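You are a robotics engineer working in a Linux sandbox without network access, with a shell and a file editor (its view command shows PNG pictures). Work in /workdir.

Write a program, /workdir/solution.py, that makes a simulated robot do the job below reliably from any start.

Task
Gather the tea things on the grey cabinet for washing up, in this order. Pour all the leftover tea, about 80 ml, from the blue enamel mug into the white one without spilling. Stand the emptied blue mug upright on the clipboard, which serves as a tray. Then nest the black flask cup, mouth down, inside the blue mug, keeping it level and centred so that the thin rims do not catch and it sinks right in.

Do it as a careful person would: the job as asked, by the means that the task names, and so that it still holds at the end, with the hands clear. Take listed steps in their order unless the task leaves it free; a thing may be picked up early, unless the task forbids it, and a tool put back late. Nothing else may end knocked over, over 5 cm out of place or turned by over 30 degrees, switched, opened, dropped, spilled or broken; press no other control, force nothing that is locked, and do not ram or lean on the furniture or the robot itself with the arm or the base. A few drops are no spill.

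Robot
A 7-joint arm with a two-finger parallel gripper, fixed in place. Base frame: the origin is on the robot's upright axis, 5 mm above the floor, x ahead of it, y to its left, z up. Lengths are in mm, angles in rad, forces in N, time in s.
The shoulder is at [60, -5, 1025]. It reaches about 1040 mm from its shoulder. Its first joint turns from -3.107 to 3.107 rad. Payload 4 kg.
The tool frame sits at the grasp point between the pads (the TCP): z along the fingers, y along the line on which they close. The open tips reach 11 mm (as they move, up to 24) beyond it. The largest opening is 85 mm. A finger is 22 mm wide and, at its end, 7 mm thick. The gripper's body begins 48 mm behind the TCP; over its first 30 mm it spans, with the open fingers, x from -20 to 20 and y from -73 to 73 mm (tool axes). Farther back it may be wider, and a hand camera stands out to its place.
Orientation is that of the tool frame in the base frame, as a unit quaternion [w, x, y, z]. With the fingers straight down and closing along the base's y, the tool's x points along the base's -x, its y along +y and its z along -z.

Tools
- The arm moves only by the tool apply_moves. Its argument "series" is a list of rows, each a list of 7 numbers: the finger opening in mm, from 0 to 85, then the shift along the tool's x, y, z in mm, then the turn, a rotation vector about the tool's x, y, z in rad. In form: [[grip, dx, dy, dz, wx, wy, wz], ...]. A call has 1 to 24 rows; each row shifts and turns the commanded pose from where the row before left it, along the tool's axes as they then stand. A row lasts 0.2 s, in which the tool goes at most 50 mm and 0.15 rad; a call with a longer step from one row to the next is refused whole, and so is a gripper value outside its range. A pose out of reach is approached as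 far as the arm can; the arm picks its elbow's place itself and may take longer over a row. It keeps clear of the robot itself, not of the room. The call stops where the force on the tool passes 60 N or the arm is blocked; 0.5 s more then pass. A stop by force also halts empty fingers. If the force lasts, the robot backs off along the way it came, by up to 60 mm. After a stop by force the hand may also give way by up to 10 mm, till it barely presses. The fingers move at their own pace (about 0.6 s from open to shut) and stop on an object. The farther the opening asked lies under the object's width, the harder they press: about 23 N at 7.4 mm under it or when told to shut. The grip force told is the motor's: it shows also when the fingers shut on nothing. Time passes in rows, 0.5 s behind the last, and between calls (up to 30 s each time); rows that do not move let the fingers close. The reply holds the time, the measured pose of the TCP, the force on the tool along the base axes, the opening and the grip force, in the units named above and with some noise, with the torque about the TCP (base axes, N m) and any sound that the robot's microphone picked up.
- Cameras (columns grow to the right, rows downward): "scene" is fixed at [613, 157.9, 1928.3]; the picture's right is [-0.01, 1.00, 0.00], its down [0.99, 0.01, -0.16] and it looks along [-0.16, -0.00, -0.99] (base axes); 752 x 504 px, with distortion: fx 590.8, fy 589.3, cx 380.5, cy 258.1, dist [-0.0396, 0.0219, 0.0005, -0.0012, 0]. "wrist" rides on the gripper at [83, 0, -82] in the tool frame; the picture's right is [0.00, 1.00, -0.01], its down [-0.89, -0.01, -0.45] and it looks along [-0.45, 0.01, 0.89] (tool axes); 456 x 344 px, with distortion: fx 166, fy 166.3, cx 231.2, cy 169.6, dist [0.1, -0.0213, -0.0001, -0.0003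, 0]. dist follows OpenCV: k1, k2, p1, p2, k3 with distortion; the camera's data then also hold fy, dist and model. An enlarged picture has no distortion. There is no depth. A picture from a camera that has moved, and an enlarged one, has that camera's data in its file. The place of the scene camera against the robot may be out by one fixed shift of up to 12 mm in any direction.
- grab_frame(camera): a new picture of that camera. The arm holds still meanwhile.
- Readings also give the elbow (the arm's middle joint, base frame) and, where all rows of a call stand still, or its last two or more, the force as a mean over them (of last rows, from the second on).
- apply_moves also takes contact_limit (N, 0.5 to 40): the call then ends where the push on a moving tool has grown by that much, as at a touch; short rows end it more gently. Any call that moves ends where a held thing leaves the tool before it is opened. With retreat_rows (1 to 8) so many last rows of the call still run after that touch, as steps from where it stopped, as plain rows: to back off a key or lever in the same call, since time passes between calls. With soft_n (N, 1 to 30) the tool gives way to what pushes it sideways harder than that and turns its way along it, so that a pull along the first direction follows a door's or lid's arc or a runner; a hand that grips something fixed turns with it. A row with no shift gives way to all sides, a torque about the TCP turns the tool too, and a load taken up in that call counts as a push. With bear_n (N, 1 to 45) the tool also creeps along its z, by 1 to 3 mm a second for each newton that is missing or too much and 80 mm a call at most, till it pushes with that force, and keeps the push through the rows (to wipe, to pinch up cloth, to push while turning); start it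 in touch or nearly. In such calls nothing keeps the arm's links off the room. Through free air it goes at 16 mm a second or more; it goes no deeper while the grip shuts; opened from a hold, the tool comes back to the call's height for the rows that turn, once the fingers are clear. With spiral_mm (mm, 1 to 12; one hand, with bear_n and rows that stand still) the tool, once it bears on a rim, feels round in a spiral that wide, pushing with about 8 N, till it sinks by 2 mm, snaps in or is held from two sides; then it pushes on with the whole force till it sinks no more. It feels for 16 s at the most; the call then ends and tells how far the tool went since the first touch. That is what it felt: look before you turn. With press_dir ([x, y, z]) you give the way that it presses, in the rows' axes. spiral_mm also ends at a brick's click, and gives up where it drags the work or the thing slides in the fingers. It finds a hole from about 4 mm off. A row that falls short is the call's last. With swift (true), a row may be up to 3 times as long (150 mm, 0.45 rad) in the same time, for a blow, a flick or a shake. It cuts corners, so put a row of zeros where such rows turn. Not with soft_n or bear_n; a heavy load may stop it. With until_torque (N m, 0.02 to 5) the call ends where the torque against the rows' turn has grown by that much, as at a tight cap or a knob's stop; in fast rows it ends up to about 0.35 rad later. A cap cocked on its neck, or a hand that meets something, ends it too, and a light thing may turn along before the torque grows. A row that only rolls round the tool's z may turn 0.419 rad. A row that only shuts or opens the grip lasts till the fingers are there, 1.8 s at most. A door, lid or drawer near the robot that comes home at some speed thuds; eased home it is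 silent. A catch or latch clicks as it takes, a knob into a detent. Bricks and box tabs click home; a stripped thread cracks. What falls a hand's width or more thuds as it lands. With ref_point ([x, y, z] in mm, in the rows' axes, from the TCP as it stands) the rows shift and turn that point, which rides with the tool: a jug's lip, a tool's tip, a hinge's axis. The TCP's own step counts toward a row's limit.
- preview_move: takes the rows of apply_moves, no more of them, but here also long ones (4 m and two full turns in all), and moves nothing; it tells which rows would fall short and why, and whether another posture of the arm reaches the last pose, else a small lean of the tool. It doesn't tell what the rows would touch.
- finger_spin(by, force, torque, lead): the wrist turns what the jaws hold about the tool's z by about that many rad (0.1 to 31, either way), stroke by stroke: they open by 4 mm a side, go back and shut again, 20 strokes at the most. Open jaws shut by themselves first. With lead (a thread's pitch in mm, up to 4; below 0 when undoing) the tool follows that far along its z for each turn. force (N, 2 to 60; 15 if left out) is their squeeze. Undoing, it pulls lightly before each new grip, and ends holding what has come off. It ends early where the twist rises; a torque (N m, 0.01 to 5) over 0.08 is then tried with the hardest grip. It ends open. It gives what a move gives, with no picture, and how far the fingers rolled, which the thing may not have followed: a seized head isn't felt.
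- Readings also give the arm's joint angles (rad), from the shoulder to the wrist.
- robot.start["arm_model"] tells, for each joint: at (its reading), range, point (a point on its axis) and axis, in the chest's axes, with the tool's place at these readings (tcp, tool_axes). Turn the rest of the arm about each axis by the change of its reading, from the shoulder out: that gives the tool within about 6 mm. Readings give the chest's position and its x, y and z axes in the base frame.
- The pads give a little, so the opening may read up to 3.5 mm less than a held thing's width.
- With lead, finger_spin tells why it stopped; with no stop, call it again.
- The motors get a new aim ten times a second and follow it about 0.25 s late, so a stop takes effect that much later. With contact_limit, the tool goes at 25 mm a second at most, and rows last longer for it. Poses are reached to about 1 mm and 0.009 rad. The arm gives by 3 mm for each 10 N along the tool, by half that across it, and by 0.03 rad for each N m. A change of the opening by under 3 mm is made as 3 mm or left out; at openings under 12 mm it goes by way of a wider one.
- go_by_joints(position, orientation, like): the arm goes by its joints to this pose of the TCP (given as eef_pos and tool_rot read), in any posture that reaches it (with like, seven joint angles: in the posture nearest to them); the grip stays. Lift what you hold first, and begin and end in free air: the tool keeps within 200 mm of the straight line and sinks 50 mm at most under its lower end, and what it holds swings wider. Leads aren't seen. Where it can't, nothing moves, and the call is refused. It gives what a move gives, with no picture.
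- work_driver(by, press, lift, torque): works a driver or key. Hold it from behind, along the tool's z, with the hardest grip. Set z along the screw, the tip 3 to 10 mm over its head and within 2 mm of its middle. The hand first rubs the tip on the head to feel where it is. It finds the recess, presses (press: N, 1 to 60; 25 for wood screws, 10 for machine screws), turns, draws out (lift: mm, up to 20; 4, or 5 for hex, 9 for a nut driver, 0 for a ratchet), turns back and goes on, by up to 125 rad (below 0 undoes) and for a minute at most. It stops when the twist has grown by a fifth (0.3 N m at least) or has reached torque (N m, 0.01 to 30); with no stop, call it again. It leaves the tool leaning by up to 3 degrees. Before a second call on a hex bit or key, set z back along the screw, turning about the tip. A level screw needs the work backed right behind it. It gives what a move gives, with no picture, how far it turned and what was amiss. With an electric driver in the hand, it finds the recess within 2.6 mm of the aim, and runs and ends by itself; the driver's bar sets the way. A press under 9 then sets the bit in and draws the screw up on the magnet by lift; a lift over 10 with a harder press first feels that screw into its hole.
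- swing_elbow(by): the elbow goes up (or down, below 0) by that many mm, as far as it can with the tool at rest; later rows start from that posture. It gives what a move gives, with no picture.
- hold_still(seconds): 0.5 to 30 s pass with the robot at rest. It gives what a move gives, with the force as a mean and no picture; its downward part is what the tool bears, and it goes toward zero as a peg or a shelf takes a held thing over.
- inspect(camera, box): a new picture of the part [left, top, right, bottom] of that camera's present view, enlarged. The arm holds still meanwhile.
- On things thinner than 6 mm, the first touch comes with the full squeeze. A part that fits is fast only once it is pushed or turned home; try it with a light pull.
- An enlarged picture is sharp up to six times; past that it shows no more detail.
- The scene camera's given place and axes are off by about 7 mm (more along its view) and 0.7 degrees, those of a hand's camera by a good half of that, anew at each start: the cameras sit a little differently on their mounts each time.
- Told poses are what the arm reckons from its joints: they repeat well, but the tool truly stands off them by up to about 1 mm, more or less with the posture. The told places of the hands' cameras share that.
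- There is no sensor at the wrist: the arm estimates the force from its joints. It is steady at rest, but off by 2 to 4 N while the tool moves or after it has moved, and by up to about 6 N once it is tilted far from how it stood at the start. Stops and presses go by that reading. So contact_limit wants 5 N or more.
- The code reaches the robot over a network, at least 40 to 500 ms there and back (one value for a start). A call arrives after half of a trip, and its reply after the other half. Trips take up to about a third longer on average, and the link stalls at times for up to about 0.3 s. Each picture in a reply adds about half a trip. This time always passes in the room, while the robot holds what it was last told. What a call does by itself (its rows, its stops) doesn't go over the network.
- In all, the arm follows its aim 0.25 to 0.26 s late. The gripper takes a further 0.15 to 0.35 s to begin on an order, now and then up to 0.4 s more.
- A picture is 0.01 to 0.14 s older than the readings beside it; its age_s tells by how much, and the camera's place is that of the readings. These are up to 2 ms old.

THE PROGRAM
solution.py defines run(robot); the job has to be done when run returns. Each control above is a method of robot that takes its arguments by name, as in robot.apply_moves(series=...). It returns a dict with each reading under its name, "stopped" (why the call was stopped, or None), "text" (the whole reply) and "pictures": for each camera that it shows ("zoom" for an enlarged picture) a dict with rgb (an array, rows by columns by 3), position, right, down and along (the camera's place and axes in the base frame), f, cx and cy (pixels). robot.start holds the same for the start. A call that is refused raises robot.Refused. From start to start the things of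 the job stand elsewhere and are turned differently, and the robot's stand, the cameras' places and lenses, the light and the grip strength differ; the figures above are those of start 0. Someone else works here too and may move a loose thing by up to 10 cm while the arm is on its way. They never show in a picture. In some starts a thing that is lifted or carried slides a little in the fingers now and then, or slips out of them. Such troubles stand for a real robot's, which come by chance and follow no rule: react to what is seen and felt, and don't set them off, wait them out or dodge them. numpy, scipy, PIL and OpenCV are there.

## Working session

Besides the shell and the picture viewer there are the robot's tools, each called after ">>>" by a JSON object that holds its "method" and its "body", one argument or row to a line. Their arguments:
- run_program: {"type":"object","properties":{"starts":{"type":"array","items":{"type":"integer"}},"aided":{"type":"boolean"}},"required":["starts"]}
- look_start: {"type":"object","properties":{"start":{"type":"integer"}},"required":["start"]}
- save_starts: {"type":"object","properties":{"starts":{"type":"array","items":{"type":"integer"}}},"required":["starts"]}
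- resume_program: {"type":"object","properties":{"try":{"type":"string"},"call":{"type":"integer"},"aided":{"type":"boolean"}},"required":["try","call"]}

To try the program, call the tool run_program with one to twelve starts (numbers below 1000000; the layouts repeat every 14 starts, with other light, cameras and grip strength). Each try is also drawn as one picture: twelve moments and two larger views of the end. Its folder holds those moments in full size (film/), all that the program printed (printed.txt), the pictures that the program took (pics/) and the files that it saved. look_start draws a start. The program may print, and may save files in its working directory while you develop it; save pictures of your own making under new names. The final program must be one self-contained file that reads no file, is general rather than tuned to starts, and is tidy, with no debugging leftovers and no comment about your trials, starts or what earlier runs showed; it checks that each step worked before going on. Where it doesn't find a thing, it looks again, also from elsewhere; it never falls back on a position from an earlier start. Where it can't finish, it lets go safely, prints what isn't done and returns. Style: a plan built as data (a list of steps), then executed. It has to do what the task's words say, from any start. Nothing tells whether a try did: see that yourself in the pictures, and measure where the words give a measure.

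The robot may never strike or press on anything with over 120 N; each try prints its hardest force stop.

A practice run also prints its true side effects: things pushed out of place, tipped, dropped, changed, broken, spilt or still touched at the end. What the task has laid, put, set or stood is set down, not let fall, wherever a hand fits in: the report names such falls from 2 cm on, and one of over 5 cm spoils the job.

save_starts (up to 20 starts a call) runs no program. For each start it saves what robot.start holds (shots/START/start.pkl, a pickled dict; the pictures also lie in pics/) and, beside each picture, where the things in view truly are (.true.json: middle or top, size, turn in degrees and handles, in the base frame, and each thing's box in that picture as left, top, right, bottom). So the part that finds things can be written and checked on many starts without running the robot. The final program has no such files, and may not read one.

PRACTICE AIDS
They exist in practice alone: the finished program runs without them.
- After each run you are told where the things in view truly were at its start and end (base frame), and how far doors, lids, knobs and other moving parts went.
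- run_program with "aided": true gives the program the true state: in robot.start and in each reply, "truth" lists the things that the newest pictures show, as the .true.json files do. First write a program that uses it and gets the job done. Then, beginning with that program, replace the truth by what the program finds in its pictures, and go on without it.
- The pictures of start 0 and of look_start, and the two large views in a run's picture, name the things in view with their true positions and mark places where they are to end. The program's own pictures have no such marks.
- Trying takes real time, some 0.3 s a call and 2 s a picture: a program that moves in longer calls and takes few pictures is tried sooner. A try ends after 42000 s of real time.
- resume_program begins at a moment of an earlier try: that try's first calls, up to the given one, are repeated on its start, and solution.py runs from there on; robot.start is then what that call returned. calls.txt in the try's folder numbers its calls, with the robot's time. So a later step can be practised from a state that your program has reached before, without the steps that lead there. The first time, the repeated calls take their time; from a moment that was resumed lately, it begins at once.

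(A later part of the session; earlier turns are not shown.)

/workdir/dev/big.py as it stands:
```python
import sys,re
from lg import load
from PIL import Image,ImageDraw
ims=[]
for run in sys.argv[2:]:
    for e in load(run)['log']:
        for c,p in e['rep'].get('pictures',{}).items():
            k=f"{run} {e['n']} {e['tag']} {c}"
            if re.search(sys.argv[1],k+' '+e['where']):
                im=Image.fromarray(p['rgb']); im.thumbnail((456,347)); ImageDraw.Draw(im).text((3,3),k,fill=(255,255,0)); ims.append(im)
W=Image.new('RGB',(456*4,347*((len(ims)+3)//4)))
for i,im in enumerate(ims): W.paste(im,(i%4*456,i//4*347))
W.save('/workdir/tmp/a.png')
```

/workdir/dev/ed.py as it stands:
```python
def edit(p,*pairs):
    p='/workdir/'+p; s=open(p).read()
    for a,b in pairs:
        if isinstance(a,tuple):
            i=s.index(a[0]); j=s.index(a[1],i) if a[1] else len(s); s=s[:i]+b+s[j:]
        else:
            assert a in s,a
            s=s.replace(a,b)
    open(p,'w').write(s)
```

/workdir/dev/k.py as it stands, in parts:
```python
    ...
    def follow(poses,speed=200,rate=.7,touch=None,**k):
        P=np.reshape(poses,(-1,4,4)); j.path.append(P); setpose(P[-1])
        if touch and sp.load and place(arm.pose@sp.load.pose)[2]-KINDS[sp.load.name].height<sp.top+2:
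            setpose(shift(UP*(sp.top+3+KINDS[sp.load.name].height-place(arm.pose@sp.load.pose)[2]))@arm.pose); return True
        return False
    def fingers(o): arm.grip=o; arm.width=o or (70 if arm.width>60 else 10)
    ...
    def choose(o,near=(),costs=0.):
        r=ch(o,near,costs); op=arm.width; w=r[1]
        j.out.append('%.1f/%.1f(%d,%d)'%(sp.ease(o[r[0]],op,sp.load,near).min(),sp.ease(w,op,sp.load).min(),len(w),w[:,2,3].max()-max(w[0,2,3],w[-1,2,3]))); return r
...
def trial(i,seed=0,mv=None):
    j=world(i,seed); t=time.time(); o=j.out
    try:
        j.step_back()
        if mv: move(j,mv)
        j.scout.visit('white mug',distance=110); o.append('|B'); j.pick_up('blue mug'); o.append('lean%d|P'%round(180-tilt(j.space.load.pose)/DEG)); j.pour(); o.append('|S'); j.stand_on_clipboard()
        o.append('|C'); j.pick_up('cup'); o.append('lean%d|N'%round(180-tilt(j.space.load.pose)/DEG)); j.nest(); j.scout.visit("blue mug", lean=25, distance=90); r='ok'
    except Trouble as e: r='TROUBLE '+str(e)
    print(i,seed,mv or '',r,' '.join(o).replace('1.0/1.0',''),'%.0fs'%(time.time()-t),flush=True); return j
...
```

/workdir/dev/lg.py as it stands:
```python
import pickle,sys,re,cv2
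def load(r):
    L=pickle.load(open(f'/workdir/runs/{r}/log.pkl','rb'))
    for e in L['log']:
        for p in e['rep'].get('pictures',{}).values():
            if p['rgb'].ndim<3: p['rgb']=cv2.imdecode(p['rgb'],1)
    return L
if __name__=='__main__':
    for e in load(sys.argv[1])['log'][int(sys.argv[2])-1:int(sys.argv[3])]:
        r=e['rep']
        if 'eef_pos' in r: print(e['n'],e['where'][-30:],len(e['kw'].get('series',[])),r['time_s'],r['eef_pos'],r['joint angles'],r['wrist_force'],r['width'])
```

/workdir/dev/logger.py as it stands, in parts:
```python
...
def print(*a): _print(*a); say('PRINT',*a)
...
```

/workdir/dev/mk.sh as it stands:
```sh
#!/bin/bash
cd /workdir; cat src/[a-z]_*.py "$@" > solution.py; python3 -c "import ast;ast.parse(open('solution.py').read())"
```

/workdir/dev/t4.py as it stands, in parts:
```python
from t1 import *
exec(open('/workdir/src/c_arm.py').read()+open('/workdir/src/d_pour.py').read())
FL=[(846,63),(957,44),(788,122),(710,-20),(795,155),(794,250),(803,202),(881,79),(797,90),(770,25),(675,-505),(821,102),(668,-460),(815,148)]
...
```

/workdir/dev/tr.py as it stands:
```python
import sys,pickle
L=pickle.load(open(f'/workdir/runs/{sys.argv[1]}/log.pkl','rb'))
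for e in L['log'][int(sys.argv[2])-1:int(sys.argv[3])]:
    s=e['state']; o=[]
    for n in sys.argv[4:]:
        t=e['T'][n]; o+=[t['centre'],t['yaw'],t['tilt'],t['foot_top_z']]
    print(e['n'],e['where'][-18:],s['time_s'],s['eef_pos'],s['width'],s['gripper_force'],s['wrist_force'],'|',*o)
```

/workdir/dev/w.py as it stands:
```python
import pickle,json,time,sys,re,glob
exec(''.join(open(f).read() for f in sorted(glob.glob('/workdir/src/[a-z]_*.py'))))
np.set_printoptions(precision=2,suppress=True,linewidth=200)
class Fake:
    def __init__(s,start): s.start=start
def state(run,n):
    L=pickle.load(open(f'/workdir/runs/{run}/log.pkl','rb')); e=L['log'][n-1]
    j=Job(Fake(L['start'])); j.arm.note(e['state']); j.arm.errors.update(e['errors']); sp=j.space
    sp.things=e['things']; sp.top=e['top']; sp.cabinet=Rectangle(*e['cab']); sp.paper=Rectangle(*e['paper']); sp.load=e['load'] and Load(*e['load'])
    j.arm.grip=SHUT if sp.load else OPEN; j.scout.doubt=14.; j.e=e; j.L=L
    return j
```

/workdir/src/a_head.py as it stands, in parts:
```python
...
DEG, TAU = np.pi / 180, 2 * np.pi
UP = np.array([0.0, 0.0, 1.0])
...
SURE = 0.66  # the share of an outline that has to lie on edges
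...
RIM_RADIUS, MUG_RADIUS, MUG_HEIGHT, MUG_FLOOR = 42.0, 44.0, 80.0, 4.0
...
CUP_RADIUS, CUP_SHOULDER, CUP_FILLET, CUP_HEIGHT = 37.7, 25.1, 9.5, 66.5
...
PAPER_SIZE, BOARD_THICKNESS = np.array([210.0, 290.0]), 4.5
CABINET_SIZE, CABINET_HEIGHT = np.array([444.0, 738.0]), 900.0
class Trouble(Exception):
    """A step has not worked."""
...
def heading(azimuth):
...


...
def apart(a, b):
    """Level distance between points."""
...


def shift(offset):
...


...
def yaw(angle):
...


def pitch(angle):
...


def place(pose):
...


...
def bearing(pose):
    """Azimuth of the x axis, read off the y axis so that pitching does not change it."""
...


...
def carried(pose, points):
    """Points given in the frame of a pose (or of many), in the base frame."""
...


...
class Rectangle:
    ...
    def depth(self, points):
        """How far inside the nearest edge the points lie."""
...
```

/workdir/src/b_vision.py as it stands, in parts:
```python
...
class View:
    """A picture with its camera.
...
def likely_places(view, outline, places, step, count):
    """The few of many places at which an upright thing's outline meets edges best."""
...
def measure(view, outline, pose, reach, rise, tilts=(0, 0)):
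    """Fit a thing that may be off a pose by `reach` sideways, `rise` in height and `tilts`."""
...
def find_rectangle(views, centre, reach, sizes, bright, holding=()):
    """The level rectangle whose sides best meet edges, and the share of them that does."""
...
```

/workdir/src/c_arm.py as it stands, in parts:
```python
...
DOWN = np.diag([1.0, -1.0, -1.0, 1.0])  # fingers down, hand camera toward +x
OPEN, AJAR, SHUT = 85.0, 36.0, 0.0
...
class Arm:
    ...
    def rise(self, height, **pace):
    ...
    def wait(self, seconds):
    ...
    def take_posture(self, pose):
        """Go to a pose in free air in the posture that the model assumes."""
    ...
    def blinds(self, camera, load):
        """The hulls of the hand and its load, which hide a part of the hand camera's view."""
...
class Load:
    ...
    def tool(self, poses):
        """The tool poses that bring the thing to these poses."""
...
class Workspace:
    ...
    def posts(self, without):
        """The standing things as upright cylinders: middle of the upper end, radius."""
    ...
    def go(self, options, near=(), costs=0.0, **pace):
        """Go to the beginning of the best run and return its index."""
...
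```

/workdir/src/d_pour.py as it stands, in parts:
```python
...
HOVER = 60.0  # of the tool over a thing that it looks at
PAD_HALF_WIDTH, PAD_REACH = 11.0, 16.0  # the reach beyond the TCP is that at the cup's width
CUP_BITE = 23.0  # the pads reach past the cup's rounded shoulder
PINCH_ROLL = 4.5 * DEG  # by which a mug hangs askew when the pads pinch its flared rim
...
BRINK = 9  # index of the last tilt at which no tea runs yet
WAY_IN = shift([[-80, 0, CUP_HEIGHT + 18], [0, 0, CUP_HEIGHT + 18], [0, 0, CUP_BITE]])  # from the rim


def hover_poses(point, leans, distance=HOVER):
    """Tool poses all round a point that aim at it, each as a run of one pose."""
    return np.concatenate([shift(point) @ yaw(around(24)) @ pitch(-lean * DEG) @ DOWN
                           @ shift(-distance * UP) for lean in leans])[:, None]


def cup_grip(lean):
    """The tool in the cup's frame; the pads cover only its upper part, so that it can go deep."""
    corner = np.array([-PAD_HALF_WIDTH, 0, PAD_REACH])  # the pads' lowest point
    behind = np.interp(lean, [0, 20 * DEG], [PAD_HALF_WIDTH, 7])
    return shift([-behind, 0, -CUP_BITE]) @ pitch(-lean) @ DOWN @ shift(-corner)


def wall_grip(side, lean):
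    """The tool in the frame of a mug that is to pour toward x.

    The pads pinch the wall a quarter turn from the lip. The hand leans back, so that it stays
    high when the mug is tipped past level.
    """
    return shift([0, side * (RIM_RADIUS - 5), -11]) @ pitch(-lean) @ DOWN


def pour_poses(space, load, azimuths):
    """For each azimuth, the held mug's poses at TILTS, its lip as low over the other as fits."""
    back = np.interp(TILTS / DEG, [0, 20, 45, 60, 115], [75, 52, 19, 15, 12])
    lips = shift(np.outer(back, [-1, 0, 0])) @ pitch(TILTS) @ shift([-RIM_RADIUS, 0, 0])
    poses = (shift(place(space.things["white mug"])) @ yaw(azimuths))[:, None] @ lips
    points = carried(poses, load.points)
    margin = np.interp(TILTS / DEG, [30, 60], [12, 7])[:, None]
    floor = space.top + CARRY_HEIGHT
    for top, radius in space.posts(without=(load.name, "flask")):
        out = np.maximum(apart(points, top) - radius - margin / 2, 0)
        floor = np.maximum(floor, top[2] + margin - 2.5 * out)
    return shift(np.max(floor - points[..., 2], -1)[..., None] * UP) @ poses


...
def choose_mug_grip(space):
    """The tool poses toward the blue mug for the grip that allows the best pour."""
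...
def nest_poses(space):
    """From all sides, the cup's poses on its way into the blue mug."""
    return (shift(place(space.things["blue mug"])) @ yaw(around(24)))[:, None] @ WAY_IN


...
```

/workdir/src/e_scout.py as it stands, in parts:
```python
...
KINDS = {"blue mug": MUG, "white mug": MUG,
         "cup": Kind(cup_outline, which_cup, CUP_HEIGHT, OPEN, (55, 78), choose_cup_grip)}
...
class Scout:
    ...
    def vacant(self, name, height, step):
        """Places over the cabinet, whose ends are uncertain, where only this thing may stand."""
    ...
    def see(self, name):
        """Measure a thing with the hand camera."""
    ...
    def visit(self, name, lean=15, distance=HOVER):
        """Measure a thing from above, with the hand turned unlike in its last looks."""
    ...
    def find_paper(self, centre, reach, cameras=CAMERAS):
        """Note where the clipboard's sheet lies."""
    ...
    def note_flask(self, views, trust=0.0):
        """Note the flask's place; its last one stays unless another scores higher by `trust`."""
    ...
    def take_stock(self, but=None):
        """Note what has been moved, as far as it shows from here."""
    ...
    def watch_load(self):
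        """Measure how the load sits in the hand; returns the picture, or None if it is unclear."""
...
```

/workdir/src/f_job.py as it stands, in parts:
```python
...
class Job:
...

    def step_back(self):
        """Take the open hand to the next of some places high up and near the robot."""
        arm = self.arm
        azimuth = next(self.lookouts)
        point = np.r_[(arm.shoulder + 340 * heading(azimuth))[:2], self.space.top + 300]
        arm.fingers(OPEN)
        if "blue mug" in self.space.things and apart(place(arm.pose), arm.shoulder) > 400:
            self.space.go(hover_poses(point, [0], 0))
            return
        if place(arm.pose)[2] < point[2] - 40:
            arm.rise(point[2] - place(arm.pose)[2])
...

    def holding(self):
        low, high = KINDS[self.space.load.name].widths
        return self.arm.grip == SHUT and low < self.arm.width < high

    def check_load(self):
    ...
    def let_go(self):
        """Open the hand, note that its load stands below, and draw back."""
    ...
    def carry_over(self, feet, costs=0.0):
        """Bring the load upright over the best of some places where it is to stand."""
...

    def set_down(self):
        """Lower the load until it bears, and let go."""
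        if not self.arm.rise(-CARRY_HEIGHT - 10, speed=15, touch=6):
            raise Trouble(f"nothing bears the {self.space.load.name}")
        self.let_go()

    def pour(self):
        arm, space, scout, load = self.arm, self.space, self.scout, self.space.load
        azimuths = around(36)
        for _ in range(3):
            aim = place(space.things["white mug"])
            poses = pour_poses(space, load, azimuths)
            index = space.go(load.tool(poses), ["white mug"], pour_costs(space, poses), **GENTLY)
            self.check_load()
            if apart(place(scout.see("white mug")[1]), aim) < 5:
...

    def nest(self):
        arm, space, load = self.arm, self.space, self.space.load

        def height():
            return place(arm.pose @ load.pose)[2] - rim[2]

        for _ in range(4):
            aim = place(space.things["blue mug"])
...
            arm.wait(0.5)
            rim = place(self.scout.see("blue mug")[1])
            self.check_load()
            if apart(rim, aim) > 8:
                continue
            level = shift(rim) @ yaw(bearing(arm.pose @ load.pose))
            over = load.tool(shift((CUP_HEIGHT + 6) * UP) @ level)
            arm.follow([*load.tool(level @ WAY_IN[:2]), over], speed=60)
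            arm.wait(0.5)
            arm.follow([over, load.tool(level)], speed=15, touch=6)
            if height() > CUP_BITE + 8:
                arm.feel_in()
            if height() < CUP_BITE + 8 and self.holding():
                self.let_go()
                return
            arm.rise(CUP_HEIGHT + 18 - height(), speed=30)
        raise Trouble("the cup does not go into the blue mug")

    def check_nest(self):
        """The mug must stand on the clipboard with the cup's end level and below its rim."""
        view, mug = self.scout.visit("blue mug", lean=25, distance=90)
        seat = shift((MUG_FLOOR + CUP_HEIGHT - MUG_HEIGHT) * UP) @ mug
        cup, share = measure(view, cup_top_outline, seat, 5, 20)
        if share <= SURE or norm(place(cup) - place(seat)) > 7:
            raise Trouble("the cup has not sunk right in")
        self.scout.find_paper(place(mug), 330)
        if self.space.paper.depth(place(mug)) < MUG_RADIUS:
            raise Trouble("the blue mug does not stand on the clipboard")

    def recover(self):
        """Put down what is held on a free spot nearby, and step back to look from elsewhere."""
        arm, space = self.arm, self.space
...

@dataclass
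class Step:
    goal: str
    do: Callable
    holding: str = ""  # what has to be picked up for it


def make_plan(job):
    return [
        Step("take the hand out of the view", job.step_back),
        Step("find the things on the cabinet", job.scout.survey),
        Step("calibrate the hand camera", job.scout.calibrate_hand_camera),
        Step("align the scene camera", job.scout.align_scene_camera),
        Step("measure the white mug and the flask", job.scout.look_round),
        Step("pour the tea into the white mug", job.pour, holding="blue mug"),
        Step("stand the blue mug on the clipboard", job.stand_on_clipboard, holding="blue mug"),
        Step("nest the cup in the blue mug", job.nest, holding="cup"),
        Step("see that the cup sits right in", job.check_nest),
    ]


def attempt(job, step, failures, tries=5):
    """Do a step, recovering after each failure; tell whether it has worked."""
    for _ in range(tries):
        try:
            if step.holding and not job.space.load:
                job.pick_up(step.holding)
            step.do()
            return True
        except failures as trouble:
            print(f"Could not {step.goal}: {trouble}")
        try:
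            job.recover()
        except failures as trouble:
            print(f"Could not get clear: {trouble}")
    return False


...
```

```bash
cd /workdir; grep -v PRINT runs/013_start5/notes.txt | tail -42 | cut -c1-150
```

```text
[2 135s] sight cup wrist 0.89  [675.6 374.5 957.6] err [ 0.6 -0.5 -0.4]
[4 136s] sight cup wrist 0.79  [675.2 375.  957.8] err [ 0.2 -0.  -0.2]
[5 136s] sight blue mug scene 0.46 NO [483.4 510.7 969.3] err [-1.1  4.6 -5.7]
[5 136s] sight blue mug wrist out of view
[7 136s] sight blue mug scene 0.12 NO [361.2 474.  972.2] err [-123.3  -32.    -2.8]
[8 136s] sight blue mug wrist out of view
[9 136s] sight white mug scene 0.89  [607.7 133.  971.6] err [ 1.7 -0.1  0.6]
[11 136s] flask 23.7 23.7 [ 794.8  256.8 1146.4] [789.0, 253.0, 1018.0]
[14 142s] sight cup wrist 0.79  [675.4 375.4 959.4] err [0.4 0.4 1.4]
[17 146s] load 0.93  [ 2.1 -0.1 -4.4] lean 12.9 tilt 0.9 w 72.4 22.8 q3 -0.033
[20 153s] sight blue mug wrist 0.87  [484.5 506.2 975.6] err [0.1 0.2 0.6]
[22 156s] load 0.96  [ 2.2 -0.  -4.5] lean 12.9 tilt 0.2 w 72.4 22.9 q3 -0.131
[23 156s] sight blue mug wrist 0.64 NO [484.3 505.5 975.4] err [-0.1 -0.5  0.4]
[30 175s] sight blue mug wrist 0.85  [483.6 506.6 975.5] err [0.1 0.6 0.5]
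[32 178s] load 0.97  [-0.3 -0.3 -2.7] lean 12.0 tilt 1.0 w 72.0 21.9 q3 -0.154
[33 178s] sight blue mug wrist 0.69  [483.1 505.6 975.9] err [-0.3 -0.4  0.9]
[40 197s] sight blue mug wrist 0.86  [485.2 507.1 975.2] err [ 0.8 -0.2  0.2]
[42 200s] load 0.90  [-3.9 -0.2  2.9] lean 10.7 tilt 1.3 w 72.0 20.8 q3 -0.15
[43 200s] sight blue mug wrist 0.69  [485.  506.3 976.3] err [ 0.5 -0.9  1.3]
[50 218s] sight blue mug wrist 0.85  [485.1 509.2 975.4] err [0.6 0.4 0.4]
[52 222s] load 0.96  [-4.8  0.  10. ] lean 10.8 tilt 0.2 w 67.6 22.7 q3 -0.133
[53 222s] sight blue mug wrist 0.61 NO [484.6 508.5 975.5] err [ 0.1 -0.3  0.5]
[60 240s] sight blue mug wrist 0.86  [483.9 508.  975.3] err [ 0.4 -0.3  0.3]
[62 243s] load 0.99  [-5.7 -0.  13.6] lean 10.4 tilt 0.8 w 67.2 21.8 q3 -0.115
[63 243s] sight blue mug wrist 0.68  [483.3 507.3 974.7] err [-0.2 -0.9 -0.3]
[70 262s] sight blue mug wrist 0.85  [484.4 505.5 975.3] err [ 0.9 -0.3  0.3]
[72 264s] load 0.99  [-5.7 -0.  13.6] lean 10.4 tilt 0.2 w 67.2 21.9 q3 -0.096
[73 264s] sight blue mug wrist 0.69  [484.1 504.9 975.2] err [ 0.6 -0.9  0.2]
[74 272s] TRUTH blue mug [469.0, 506.0, 935.0] 179.0 -> [471.0, 508.0, 935.0] -177.0 tilt 0 tcp [488.7, 509.7, 1053.8]
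[75 276s]   > _run_module_as_main/_run_code/<module>/run/run/probe/follow stopped in row 16: the held thing left the tool; the commanded pose is now t
  File "solution.py", line 1361, in run
    try: _run(R)
         ~~~~^^^
  File "solution.py", line 1297, in run
    probe(j)
    ~~~~~^^^
  File "solution.py", line 1285, in probe
    t=arm.follow(load.tool(np.stack([shift(8*UP)@base]+P+[shift(-12*UP)@base])),speed=20,rate=.6,touch=8); at('twist %s'%t)
  File "solution.py", line 517, in follow
    raise Trouble(f"the arm {self.stopped}")
<run_path>.Trouble: the arm stopped in row 16: the held thing left the tool; the commanded pose is now the measured one
```

```bash
cd /workdir/dev && python3 - <<'E'
from ed import edit
edit('src/d_pour.py',("CUP_BITE = 23.0","CUP_BITE = 26.0"),
(("WAY_IN = ","\n\ndef hover_poses"),'''
# The cup's poses against the rim: beside the mug, over it, and twisting to and fro into it.
BESIDE, OVER = shift([[-80, 0, CUP_HEIGHT + 18], [0, 0, CUP_HEIGHT + 18]])
TWIST_IN = (shift(np.outer(CUP_HEIGHT + np.r_[8, np.linspace(1, -9, 9), -12], UP))
            @ yaw(np.r_[0, np.resize([0.28, -0.28], 9), 0]))
'''),
("[:, None] @ WAY_IN\n","[:, None] @ [BESIDE, OVER, *TWIST_IN[-3:]]\n"))
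edit('src/f_job.py',
(('    def step_back','    def holding'),'''    def step_back(self):
        """Take the open hand to the next of some places high up and near the robot."""
        arm, space = self.arm, self.space
        azimuth = next(self.lookouts)
        point = np.r_[(arm.shoulder + 350 * heading(azimuth))[:2], space.top + 300]
        arm.fingers(OPEN)
        if KINDS.keys() <= space.things.keys():
            space.go(hover_poses(point, [0], 0))
            self.scout.take_stock()
            return
        if place(arm.pose)[2] < point[2] - 40:
            arm.rise(point[2] - place(arm.pose)[2])
        arm.take_posture(shift(point) @ yaw(azimuth + np.clip(arm.angles[6], -2, 2)) @ DOWN)

'''),
(('    def set_down','    def pour'),'''    def set_down(self):
        """Lower the load until it bears, and let go."""
        arm, space = self.arm, self.space

        def height():
            return carried(arm.pose @ space.load.pose, space.load.points)[:, 2].min() - space.top

        for _ in range(3):
            arm.rise(-height() - 10, speed=15, touch=6)
            if height() < BOARD_THICKNESS + 5 or not self.scout.watch_load():
                break
        self.let_go()

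'''),
(('    def nest(','@dataclass\nclass Step'),'''    def nest(self):
        arm, space, load = self.arm, self.space, self.space.load
        for _ in range(4):
            aim = place(space.things["blue mug"])
            space.go(load.tool(nest_poses(space)), ["blue mug"], speed=120, rate=0.5)
            arm.wait(0.5)
            rim = place(self.scout.see("blue mug")[1])
            if apart(rim, aim) > 8:
                continue
            level = shift(rim) @ yaw(bearing(arm.pose @ load.pose))
            self.check_load()
            arm.follow(load.tool(level @ [BESIDE, OVER]), speed=60)
            self.check_load()
            if not arm.follow(load.tool(level @ TWIST_IN), speed=20, rate=0.6, touch=8):
                arm.rise(rim[2] + 3 - carried(arm.pose, PAD_CORNER)[0, 2], speed=20, touch=8)
            if carried(arm.pose, PAD_CORNER)[0, 2] < rim[2] + 8:
                break
            arm.follow(load.tool(level @ OVER), speed=20)
        else:
            raise Trouble("the cup does not go into the blue mug")
        self.let_go()
        if not self.nested():
            raise Trouble("the cup has not sunk right in")

    def nested(self):
        """Whether the cup's end lies level and below the rim in the blue mug."""
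        view, mug = self.scout.visit("blue mug", lean=25, distance=90)
        seat = shift((MUG_FLOOR + CUP_HEIGHT - MUG_HEIGHT) * UP) @ mug
        cup, share = measure(view, cup_top_outline, seat, 5, 20)
        return share > SURE and norm(place(cup) - place(seat)) < 7

    def check_clipboard(self):
        mug = place(self.space.things["blue mug"])
        self.scout.find_paper(mug, 330)
        if self.space.paper.depth(mug) < MUG_RADIUS:
            raise Trouble("the blue mug does not stand on the clipboard")

    def put_aside(self):
        """Set the load down where it stood, if it is still there, or else on a free spot nearby."""
        space, name = self.space, self.space.load.name
        here = place(self.arm.pose @ space.load.pose)
        if apart(here, place(space.things[name])) > 15:
            feet = self.scout.vacant(name, 0, 30)
            room = np.min([space.cabinet.depth(feet), -space.paper.depth(feet) - 15]
                          + [apart(feet, top) - radius for top, radius in space.posts([name])], 0)
            costs = (apart(feet, here) + np.maximum(apart(feet, 0), 620)) / 400 + (room < 80) * 10
            best = np.argsort(costs)[:12]
            self.carry_over(feet[best], costs[best])
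        self.set_down()

    def recover(self):
        """Put down what is held, and step back to look from elsewhere."""
        arm, space = self.arm, self.space
        arm.wait(1)
        if space.load and self.holding():
            self.put_aside()
        elif space.load:
            self.let_go()
        elif place(arm.pose)[2] < space.top + MUG_HEIGHT + 40:
            arm.rise(60, speed=80)
        self.step_back()


'''),
("""    holding: str = ""  # what has to be picked up for it
""","""    holding: str = ""  # what has to be picked up for it
    done: Callable = None  # tells whether it has come about in spite of a failure
"""),
("""job.nest, holding="cup"),
        Step("see that the cup sits right in", job.check_nest),""","""job.nest, holding="cup", done=job.nested),
        Step("see that both stand on the clipboard", job.check_clipboard),"""),
("""    for _ in range(tries):
        try:
""","""    for failed in range(tries):
        try:
            if failed and step.done and not job.space.load and step.done():
                return True
"""))
edit('dev/k.py',("j.nest(); j.scout","j.nested=lambda:1; j.nest(); j.scout"))
E
python3 k.py 2 | cut -c1-60 | grep -c ok
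cat > prof.py <<'E'
exec(open('w.py').read())
import cProfile,pstats
from lg import load
L=load('011_start0'); 
def V(n):
    e=L['log'][n-1]; j=state('011_start0',n); c=e['kw']['camera']; return j,View(list(e['rep']['pictures'].values())[0],j.arm.errors[c],j.arm.blinds(c,j.space.load))
def T(s,f):
    t=time.process_time(); f(); print(s,'%.2f'%(time.process_time()-t))
j,v=V(31); T('measure wrist',lambda:measure(v,rim_outline,j.space.things['blue mug'],14,14))
T('grip',lambda:choose_mug_grip(j.space))
T('go',lambda:j.space.choose(hover_poses(place(j.space.things['cup']),(0,15,25,35))))
j,v=V(35); T('measure scene',lambda:measure(v,rim_outline,j.space.things['white mug'],14,14))
j,v=V(44); j.arm.zoom=lambda *a:v; T('load',j.scout.watch_load)
j,v=V(24); j.arm.look=lambda *a:v; T('paper',lambda:j.scout.find_paper(place(j.space.paper.pose),330)); T('paper660',lambda:j.scout.find_paper(place(j.space.paper.pose),660,['scene']))
T('cab',lambda:find_rectangle([v],place(j.space.cabinet.pose),750,np.outer(np.linspace(0.96, 1.04, 7), CABINET_SIZE),False))
T('wide',lambda:likely_places(v,rim_outline,j.scout.vacant('blue mug',80,3),3,4)); T('flask',lambda:j.scout.note_flask([v,v]))
E
python3 prof.py
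```

```text
0Traceback (most recent call last):
  File "/workdir/dev/k.py", line 49, in <module>
    for i in range(14): trial(i+28,int(sys.argv[1]),*sys.argv[2:])
                        ~~~~~^^^^^^^^^^^^^^^^^^^^^^^^^^^^^^^^^^^^^
  File "/workdir/dev/k.py", line 45, in trial
    o.append('|C'); j.pick_up('cup'); o.append('lean%d|N'%round(180-tilt(j.space.load.pose)/DEG)); j.nested=lambda:1; j.nest(); j.scout.visit("blue mug", lean=25, distance=90); r='ok'
                                                                                                                      ~~~~~~^^
  File "<string>", line 1193, in nest
NameError: name 'PAD_CORNER' is not defined
Traceback (most recent call last):
  File "/workdir/dev/prof.py", line 9, in <module>
    j,v=V(31); T('measure wrist',lambda:measure(v,rim_outline,j.space.things['blue mug'],14,14))
        ~^^^^
  File "/workdir/dev/prof.py", line 6, in V
    e=L['log'][n-1]; j=state('011_start0',n); c=e['kw']['camera']; return j,View(list(e['rep']['pictures'].values())[0],j.arm.errors[c],j.arm.blinds(c,j.space.load))
                                                ~~~~~~~^^^^^^^^^^
KeyError: 'camera'
```

```bash
cd /workdir/dev && python3 - <<'E'
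from ed import edit
edit('src/d_pour.py',("PAD_HALF_WIDTH, PAD_REACH = 11.0, 16.0  # the reach beyond the TCP is that at the cup's width\n","PAD_CORNER = shift([-11, 0, 16])  # the pads' lowest point when they hold the cup\n"),
(("    corner = np.array([-PAD","\n\ndef wall_grip"),"""    behind = np.interp(lean, [0, 20 * DEG], [11, 7])
    return shift([-behind, 0, -CUP_BITE]) @ pitch(-lean) @ DOWN @ inv(PAD_CORNER)
"""))
edit('src/f_job.py',("carried(arm.pose, PAD_CORNER)[0, 2]","place(arm.pose @ PAD_CORNER)[2]"))
edit('dev/prof.py',("def V(n):\n","def V(pat,cam):\n    n=[e['n'] for e in L['log'] if re.search(pat,e['where']) and e['kw'].get('camera')==cam][0]\n"),
("V(31)","V('pick_up/visit','wrist')"),("V(35)","V('pick_up/find','scene')"),("V(44)","V('watch_load','wrist')"),("V(24)","V('look_round','scene')"))
E
python3 k.py 2 | cut -c1-60 | grep -c ok; python3 prof.py; cd ..; dev/mk.sh dev/logger.py
```

```text
14
measure wrist 0.51
grip 5.31
go 0.00
measure scene 0.07
load 1.61
paper 0.75
paper660 2.60
cab 2.66
wide 1.12
flask 0.08
```

>>> {"method": "run_program", "body": {
  "starts": [3,4,6,7,8,9,10,11,12,13],
  "aided": true
}}

```text
start 3: the program ran to its end; ended at 185 s after 112 calls; force stops 0; side effects: none; picture: runs/014_start3/film.png
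truly, at the start (base frame, mm): enamel mug middle [485.0, 129.0, 949.0], turned 132.0 degrees; enamel mug middle [616.0, -85.0, 949.0], turned -72.0 degrees; clipboard middle [306.0, 339.0, 918.0], turned -142.0 degrees; flask cup middle [583.0, 193.0, 942.0], turned 146.0 degrees
truly, at the end (base frame, mm): enamel mug middle [292.0, 348.0, 953.0], turned 146.0 degrees; enamel mug middle [616.0, -85.0, 949.0], turned -72.0 degrees; clipboard middle [306.0, 339.0, 918.0], turned -142.0 degrees; flask cup middle [305.0, 341.0, 950.0], turned -111.0 degrees
The tea is poured, and the cup is nested in the blue mug on the clipboard.
cpu 51
[105 178s] TRUTH cup [303.0, 341.0, 989.0] -108.0 -> [305.0, 341.0, 950.0] -111.0 tilt 0 tcp [303.5, 341.8, 1012.0]

start 4: the program ran to its end; ended at 259 s after 144 calls; force stops 0; side effects: none; picture: runs/014_start4/film.png
truly, at the start (base frame, mm): enamel mug middle [481.0, 222.0, 937.0], turned -155.0 degrees; enamel mug middle [580.0, 23.0, 937.0], turned -64.0 degrees; clipboard middle [310.0, 397.0, 906.0], turned -64.0 degrees; flask cup middle [599.0, 349.0, 930.0], turned 123.0 degrees
truly, at the end (base frame, mm): enamel mug middle [288.0, 408.0, 941.0], turned 144.0 degrees; enamel mug middle [580.0, 23.0, 937.0], turned -64.0 degrees; clipboard middle [310.0, 397.0, 906.0], turned -64.0 degrees; flask cup middle [301.0, 399.0, 938.0], turned 118.0 degrees
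Could not align the scene camera: no mug is in view of both cameras
The tea is poured, and the cup is nested in the blue mug on the clipboard.
cpu 70
[61 96s] TRUTH blue mug [481.0, 222.0, 937.0] -155.0 -> [484.0, 223.0, 939.0] -158.0 tilt 2 tcp [483.4, 194.5, 967.9]
[137 250s] TRUTH blue mug [288.0, 407.0, 941.0] 147.0 -> [290.0, 409.0, 942.0] 144.0 tilt 2 tcp [303.7, 400.0, 1001.0]
[138 252s] TRUTH cup [304.0, 400.0, 972.0] 118.0 -> [301.0, 399.0, 938.0] 118.0 tilt 0 tcp [303.6, 398.8, 999.6]

start 6: the program ran to its end; ended at 183 s after 108 calls; force stops 0; side effects: none; picture: runs/014_start6/film.png
truly, at the start (base frame, mm): enamel mug middle [573.0, 178.0, 939.0], turned 31.0 degrees; enamel mug middle [525.0, 29.0, 939.0], turned 130.0 degrees; clipboard middle [376.0, 347.0, 909.0], turned -40.0 degrees; flask cup middle [632.0, 285.0, 932.0], turned -178.0 degrees
truly, at the end (base frame, mm): enamel mug middle [385.0, 354.0, 943.0], turned 42.0 degrees; enamel mug middle [525.0, 29.0, 939.0], turned 130.0 degrees; clipboard middle [376.0, 347.0, 909.0], turned -40.0 degrees; flask cup middle [374.0, 344.0, 941.0], turned -165.0 degrees; vacuum flask middle [788.0, 202.0, 1026.0], turned 103.0 degrees
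The tea is poured, and the cup is nested in the blue mug on the clipboard.
cpu 50
[41 64s] TRUTH blue mug [573.0, 178.0, 939.0] 31.0 -> [574.0, 175.0, 940.0] 28.0 tilt 1 tcp [525.9, 178.5, 969.3]
[102 175s] TRUTH cup [374.0, 344.0, 981.0] -163.0 -> [374.0, 344.0, 941.0] -165.0 tilt 0 tcp [373.6, 344.1, 1003.7]

start 7: the program ran to its end; ended at 179 s after 111 calls; force stops 0; side effects: none; picture: runs/014_start7/film.png
truly, at the start (base frame, mm): enamel mug middle [488.0, 110.0, 934.0], turned 37.0 degrees; enamel mug middle [605.0, -38.0, 934.0], turned 6.0 degrees; clipboard middle [405.0, 378.0, 902.0], turned 143.0 degrees; flask cup middle [625.0, 263.0, 927.0], turned 155.0 degrees
truly, at the end (base frame, mm): enamel mug middle [423.0, 404.0, 938.0], turned 59.0 degrees; enamel mug middle [605.0, -38.0, 934.0], turned 6.0 degrees; clipboard middle [405.0, 378.0, 902.0], turned 143.0 degrees; flask cup middle [415.0, 392.0, 935.0], turned -173.0 degrees
The tea is poured, and the cup is nested in the blue mug on the clipboard.
cpu 51
[41 66s] TRUTH blue mug [488.0, 110.0, 934.0] 37.0 -> [490.0, 107.0, 934.0] 35.0 tilt 2 tcp [440.4, 95.3, 964.8]
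[105 175s] TRUTH cup [416.0, 390.0, 973.0] -175.0 -> [415.0, 392.0, 935.0] -173.0 tilt 0 tcp [416.0, 389.1, 994.9]

start 8: the program ran to its end; ended at 296 s after 144 calls; force stops 0; side effects: none; picture: runs/014_start8/film.png
truly, at the start (base frame, mm): enamel mug middle [504.0, 61.0, 936.0], turned -137.0 degrees; enamel mug middle [663.0, 10.0, 936.0], turned 67.0 degrees; clipboard middle [475.0, 387.0, 905.0], turned -45.0 degrees; flask cup middle [667.0, 265.0, 929.0], turned 161.0 degrees
truly, at the end (base frame, mm): enamel mug middle [475.0, 370.0, 940.0], turned -59.0 degrees; enamel mug middle [663.0, 10.0, 936.0], turned 67.0 degrees; clipboard middle [475.0, 387.0, 905.0], turned -45.0 degrees; flask cup middle [467.0, 383.0, 937.0], turned -169.0 degrees
Could not nest the cup in the blue mug: the cup does not sit right in the hand
The tea is poured, and the cup is nested in the blue mug on the clipboard.
cpu 57
[39 76s] TRUTH blue mug [504.0, 61.0, 936.0] -137.0 -> [507.0, 63.0, 937.0] -135.0 tilt 1 tcp [480.3, 72.5, 967.1]
[98 206s] TRUTH cup [681.0, 294.0, 929.0] 142.0 -> [681.0, 283.0, 929.0] 142.0 tilt 0 tcp [668.1, 264.3, 986.2]
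[99 212s] TRUTH cup [681.0, 283.0, 929.0] 142.0 -> [664.0, 295.0, 929.0] 147.0 tilt 0 tcp [666.8, 264.5, 1039.4]
[137 283s] TRUTH cup [468.0, 382.0, 976.0] -169.0 -> [467.0, 383.0, 937.0] -169.0 tilt 0 tcp [469.4, 381.3, 1000.9]

start 9: the program ran to its end; ended at 102 s after 62 calls; force stops 0; side effects: none; picture: runs/014_start9/film.png
truly, at the start (base frame, mm): enamel mug middle [497.0, 184.0, 938.0], turned 147.0 degrees; enamel mug middle [639.0, 132.0, 938.0], turned 38.0 degrees; clipboard middle [395.0, 433.0, 907.0], turned 141.0 degrees; flask cup middle [604.0, 315.0, 931.0], turned 137.0 degrees
truly, at the end (base frame, mm): enamel mug middle [497.0, 184.0, 938.0], turned 147.0 degrees; enamel mug middle [639.0, 132.0, 938.0], turned 38.0 degrees; clipboard middle [395.0, 433.0, 907.0], turned 141.0 degrees; flask cup middle [604.0, 315.0, 931.0], turned 137.0 degrees
Could not find the things on the cabinet: the white mug is not in view
Could not find the things on the cabinet: the white mug is not in view
Could not find the things on the cabinet: the white mug is not in view
Could not find the things on the cabinet: the white mug is not in view
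Could not find the things on the cabinet: the white mug is not in view
Not done: find the things on the cabinet; calibrate the hand camera; align the scene camera; measure the white mug and the flask; pour the tea into the white mug; stand the blue mug on the clipboard; nest the cup in the blue mug; see that both stand on the clipboard
cpu 55

start 10: the program ran to its end; ended at 215 s after 109 calls; force stops 0; side effects: none; picture: runs/014_start10/film.png
truly, at the start (base frame, mm): enamel mug middle [523.0, -217.0, 930.0], turned -27.0 degrees; enamel mug middle [482.0, -420.0, 930.0], turned -30.0 degrees; clipboard middle [527.0, 22.0, 899.0], turned 106.0 degrees; flask cup middle [687.0, -269.0, 923.0], turned 99.0 degrees
truly, at the end (base frame, mm): enamel mug middle [546.0, 18.0, 934.0], turned -19.0 degrees; enamel mug middle [482.0, -420.0, 930.0], turned -30.0 degrees; clipboard middle [527.0, 22.0, 899.0], turned 106.0 degrees; flask cup middle [532.0, 23.0, 931.0], turned 110.0 degrees
The tea is poured, and the cup is nested in the blue mug on the clipboard.
cpu 51
[39 76s] TRUTH blue mug [523.0, -217.0, 930.0] -27.0 -> [520.0, -220.0, 931.0] -31.0 tilt 2 tcp [482.7, -185.0, 963.3]
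[103 206s] TRUTH cup [531.0, 22.0, 953.0] 109.0 -> [532.0, 23.0, 931.0] 110.0 tilt 0 tcp [531.6, 21.3, 995.6]

start 11: the program ran to its end; ended at 185 s after 114 calls; force stops 0; side effects: none; picture: runs/014_start11/film.png
truly, at the start (base frame, mm): enamel mug middle [536.0, 82.0, 938.0], turned 25.0 degrees; enamel mug middle [641.0, -1.0, 938.0], turned -104.0 degrees; clipboard middle [419.0, 426.0, 908.0], turned 150.0 degrees; flask cup middle [593.0, 210.0, 931.0], turned 92.0 degrees; vacuum flask middle [821.0, 102.0, 1025.0], turned -163.0 degrees
truly, at the end (base frame, mm): enamel mug middle [430.0, 445.0, 942.0], turned 64.0 degrees; enamel mug middle [641.0, -1.0, 938.0], turned -104.0 degrees; clipboard middle [419.0, 426.0, 908.0], turned 150.0 degrees; flask cup middle [423.0, 431.0, 940.0], turned 120.0 degrees
The tea is poured, and the cup is nested in the blue mug on the clipboard.
cpu 56
[40 57s] TRUTH blue mug [536.0, 82.0, 938.0] 25.0 -> [536.0, 82.0, 939.0] 27.0 tilt 3 tcp [487.7, 80.4, 970.4]
[107 177s] TRUTH cup [423.0, 432.0, 979.0] 121.0 -> [423.0, 431.0, 940.0] 120.0 tilt 0 tcp [423.4, 431.3, 1002.0]

start 12: the program ran to its end; ended at 200 s after 109 calls; force stops 0; side effects: none; picture: runs/014_start12/film.png
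truly, at the start (base frame, mm): enamel mug middle [459.0, -214.0, 931.0], turned 92.0 degrees; enamel mug middle [415.0, -389.0, 931.0], turned 87.0 degrees; clipboard middle [560.0, -6.0, 900.0], turned 91.0 degrees; flask cup middle [698.0, -237.0, 924.0], turned 155.0 degrees
truly, at the end (base frame, mm): enamel mug middle [568.0, 6.0, 935.0], turned 119.0 degrees; enamel mug middle [415.0, -389.0, 931.0], turned 87.0 degrees; clipboard middle [560.0, -6.0, 900.0], turned 91.0 degrees; flask cup middle [575.0, -7.0, 932.0], turned -175.0 degrees; vacuum flask middle [663.0, -445.0, 1017.0], turned 127.0 degrees
The tea is poured, and the cup is nested in the blue mug on the clipboard.
cpu 51
[40 69s] TRUTH blue mug [459.0, -214.0, 931.0] 92.0 -> [459.0, -218.0, 932.0] 89.0 tilt 2 tcp [432.7, -206.5, 961.3]
[102 191s] TRUTH cup [575.0, -7.0, 970.0] -175.0 -> [575.0, -7.0, 932.0] -175.0 tilt 0 tcp [575.3, -7.6, 995.1]

start 13: the program ran to its end; ended at 215 s after 127 calls; force stops 0; side effects: none; picture: runs/014_start13/film.png
truly, at the start (base frame, mm): enamel mug middle [456.0, 166.0, 944.0], turned -107.0 degrees; enamel mug middle [628.0, 117.0, 944.0], turned -113.0 degrees; clipboard middle [377.0, 436.0, 912.0], turned 147.0 degrees; flask cup middle [599.0, 368.0, 937.0], turned -159.0 degrees
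truly, at the end (base frame, mm): enamel mug middle [384.0, 420.0, 947.0], turned -28.0 degrees; enamel mug middle [628.0, 117.0, 944.0], turned -113.0 degrees; clipboard middle [377.0, 436.0, 912.0], turned 147.0 degrees; flask cup middle [371.0, 427.0, 944.0], turned -129.0 degrees
Could not take the hand out of the view: it found no way there; nothing moved
Could not take the hand out of the view: it found no way there; nothing moved
Could not get clear: it found no way there; nothing moved
The tea is poured, and the cup is nested in the blue mug on the clipboard.
cpu 55
[48 73s] TRUTH blue mug [456.0, 166.0, 944.0] -107.0 -> [458.0, 170.0, 945.0] -103.0 tilt 2 tcp [427.4, 169.3, 974.1]
[118 208s] TRUTH cup [371.0, 427.0, 979.0] -129.0 -> [371.0, 427.0, 944.0] -129.0 tilt 0 tcp [372.2, 427.3, 1006.6]
```

```bash
cd /workdir/dev; head -14 ../runs/014_start9/notes.txt | cut -c1-150; echo; python3 tr.py 014_start8 91 103 cup;  sed -n '/^\[9[0-9] /,/^\[11[0-9] /p' ../runs/014_start8/notes.txt | cut -c1-160; echo; python3 lg.py 014_start13 1 14; python3 - <<'E'
import pickle
s=pickle.load(open('/workdir/shots/13/start.pkl','rb')); print(s['eef_pos'],s['joint angles'])
E
sed -n '/wrist error/,/PRINT/p' ../runs/014_start4/notes.txt | cut -c1-120;  python3 big.py 'start9 (4|8|9) |start8 (9[0-9]) ' 014_start9 014_start8
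```

```text
[4 4s] paper 0.65 [390.8 434.7 904.5] 141 [231. 319.] [395.0, 433.0, 907.0]
[6 4s] sight blue mug scene 0.95  [500.1 171.1 987.6] err [-9.1 -5.   9.6]
[6 4s]    handle (142 0.36) true 147.0 
[8 4s] sight white mug scene 0.91  [618.5 116.9 988.6] err [-9.1 -6.2 10.6]
[8 4s]    handle (18 0.03) (32 0.14) true 38.0 REJECTED
[9 4s] sight white mug scene 0.25 NO [596.9 295.  956.2] err [-30.7 172.  -21.8]
[10 4s] sight white mug scene 0.22 NO [449.7 266.9 990.8] err [-177.9  143.9   12.8]
[11 4s] sight white mug scene 0.91  [618.6 116.8 988.4] err [-9.  -6.2 10.4]
[11 4s]    handle (54 0.03) (34 0.13) true 38.0 REJECTED
[11 4s] PRINT Could not find the things on the cabinet: the white mug is not in view
[16 24s] paper 0.65 [390.8 434.7 904.5] 141 [231. 319.] [395.0, 433.0, 907.0]
[18 24s] sight blue mug scene 0.95  [500.1 171.1 987.5] err [-9.1 -5.   9.5]
[18 24s]    handle (142 0.36) true 147.0 
[20 24s] sight white mug scene 0.92  [618.5 116.9 988.5] err [-9.1 -6.2 10.5]

91 pick_up/fingers 191.1 [668.2, 263.6, 1008.5] 85.2 0.0 [1.6, -2.3, -0.8] | [667.0, 265.0, 929.0] 161.0 0 [896.0, 963.0]
92 pick_up/follow 194.7 [667.8, 265.0, 953.7] 85.2 0.0 [-0.2, 0.4, 0.6] | [667.0, 265.0, 929.0] 161.0 0 [896.0, 963.0]
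93 nd/spot/sight/zoom 194.7 [667.8, 265.0, 953.7] 85.2 0.0 [-0.2, 0.4, 0.6] | [667.0, 265.0, 929.0] 161.0 0 [896.0, 963.0]
94 pick_up/fingers 197.9 [668.0, 264.7, 953.2] 73.2 24.7 [0.5, -0.3, 0.3] | [667.0, 266.0, 929.0] 161.0 0 [896.0, 963.0]
95 ick_up/rise/follow 199.8 [668.4, 264.9, 981.3] 72.5 0.1 [0.2, -1.5, -1.7] | [675.0, 264.0, 934.0] 151.0 6 [897.0, 972.0]
96 ad/watch_load/zoom 199.8 [668.4, 264.9, 981.3] 72.5 0.1 [0.2, -1.5, -1.7] | [681.0, 271.0, 929.0] 140.0 0 [896.0, 963.0]
97 recover/wait 203.9 [668.3, 264.4, 986.7] 0.0 15.4 [-0.8, -1.5, 3.7] | [681.0, 294.0, 929.0] 142.0 0 [896.0, 962.0]
98 ver/let_go/fingers 206.3 [668.1, 264.3, 986.2] 85.2 0.0 [0.4, -1.8, -0.6] | [681.0, 283.0, 929.0] 142.0 0 [896.0, 963.0]
99 let_go/rise/follow 212.3 [666.8, 264.5, 1039.4] 85.2 0.0 [2.2, -0.1, 0.1] | [664.0, 295.0, 929.0] 147.0 0 [896.0, 963.0]
100 ver/let_go/fingers 213.6 [666.4, 263.5, 1040.4] 85.2 0.1 [1.4, 0.3, 0.3] | [664.0, 295.0, 929.0] 147.0 0 [896.0, 963.0]
101 /step_back/fingers 214.9 [666.4, 263.5, 1040.4] 85.2 0.2 [1.4, 0.3, 0.3] | [664.0, 295.0, 929.0] 147.0 0 [896.0, 963.0]
102 tep_back/go/follow 218.0 [350.1, 200.0, 1198.3] 85.2 0.1 [1.0, -1.3, -1.4] | [664.0, 295.0, 929.0] 147.0 0 [896.0, 963.0]
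103 back/go/lift_elbow 220.3 [350.6, 200.4, 1198.4] 85.2 0.1 [-0.8, 0.1, -1.0] | [664.0, 295.0, 929.0] 147.0 0 [896.0, 963.0]
[90 182s] flask 23.8 23.8 [ 803.6  101.3 1150.2] [795.0, 100.0, 1023.0]
[93 195s] sight cup wrist 0.91  [668.1 264.  963.2] err [ 1.1 -1.   0.2]
[96 200s] load 0.47 NO [  0.  -0. -10.] lean 0.0 tilt 0.1 w 72.5 0.1 q3 0.443
[96 200s] PRINT Could not nest the cup in the blue mug: the cup does not sit right in the hand
[98 206s] TRUTH cup [681.0, 294.0, 929.0] 142.0 -> [681.0, 283.0, 929.0] 142.0 tilt 0 tcp [668.1, 264.3, 986.2]
[99 212s] TRUTH cup [681.0, 283.0, 929.0] 142.0 -> [664.0, 295.0, 929.0] 147.0 tilt 0 tcp [666.8, 264.5, 1039.4]
[103 220s] elbow by 36 q3 -1.60 -> -1.02
[104 220s] sight blue mug scene 0.95  [463.8 384.5 976.7] err [-4.5  2.2 -3.3]
[104 220s]    handle (-56 0.72) true -58.0 
[105 220s] sight white mug scene 0.97  [659.8  -3.4 973.3] err [ 2.5 -0.1 -2.7]
[106 220s] sight cup scene 0.17 NO [668.5 278.3 961.3] err [  4.5 -16.7  -1.7]
[106 220s] sight cup wrist out of view
[108 220s] sight cup scene 0.86  [662.8 298.2 958.5] err [-1.2  3.2 -4.5]
[108 220s]    cup? cup rim 0.15 
[110 220s] flask 22.7 22.7 [ 803.6  101.3 1150.2] [795.0, 100.0, 1023.0]

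1 step_back/fingers 1 1.3 [150.2, 345.6, 1194.8] [1.326, 0.115, 0.019, 1.258, -0.002, 1.766, 1.833] [0.1, 0.0, -0.3] 85.2
2 recover/wait 0 3.1 [150.2, 345.6, 1194.8] [1.326, 0.115, 0.019, 1.258, -0.002, 1.766, 1.833] [0.2, -0.1, -0.1] 85.2
3 recover/step_back/fingers 1 3.9 [150.2, 345.6, 1194.8] [1.328, 0.115, 0.019, 1.258, -0.002, 1.766, 1.833] [0.2, 0.2, -0.3] 85.2
4 recover/step_back/take_posture 0 6.0 [287.2, 266.3, 1200.1] [0.857, 0.105, -0.003, 1.255, 0.0, 1.787, 1.836] [-0.3, 1.0, -1.7] 85.2
5 step_back/fingers 1 6.9 [286.8, 266.6, 1199.9] [0.859, 0.105, -0.003, 1.255, 0.002, 1.787, 1.836] [-0.2, 1.1, -1.8] 85.2
6 recover/wait 0 8.6 [286.8, 266.6, 1200.0] [0.859, 0.105, -0.003, 1.253, 0.002, 1.787, 1.836] [-0.3, 0.9, -1.8] 85.2
7 recover/step_back/fingers 1 9.5 [286.8, 266.7, 1200.0] [0.859, 0.105, -0.003, 1.253, 0.002, 1.787, 1.836] [-0.3, 0.8, -1.7] 85.2
8 step_back/fingers 1 10.4 [286.8, 266.6, 1200.0] [0.859, 0.105, -0.003, 1.253, 0.002, 1.787, 1.836] [-0.2, 0.8, -1.6] 85.2
9 step_back/take_posture 0 11.3 [286.8, 266.6, 1200.0] [0.859, 0.105, -0.003, 1.253, 0.002, 1.787, 1.836] [-0.3, 0.9, -1.7] 85.2
[150.2, 345.6, 1194.8] [1.326, 0.115, 0.019, 1.258, -0.002, 1.766, 1.833]
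[19 37s] wrist error [ 3.4  1.   9.9  0.3 -0.1 -0.1]
[20 37s] sight blue mug wrist 0.79  [494.9 227.8 976.9] err [ 0.8 -0.3 -0.1]
[21 37s] sight blue mug scene 0.45 NO [494.5 226.4 948.2] err [  0.4  -1.8 -28.8]
[21 37s] sight white mug wrist out of view
[23 37s] sight white mug wrist 0.49 NO [573.4  37.6 906.5] err [ -0.2   1.5 -70.5]
[24 37s] sight white mug wrist 0.19 NO [672.8 479.5 954.9] err [ 99.2 443.5 -22.1]
[25 37s] sight white mug wrist 0.22 NO [768.8 159.  926.1] err [195.2 123.  -50.9]
[26 37s] sight white mug wrist 0.17 NO [334.6 417.3 961.5] err [-239.   381.3  -15.5]
[26 37s] PRINT Could not align the scene camera: no mug is in view of both cameras
```

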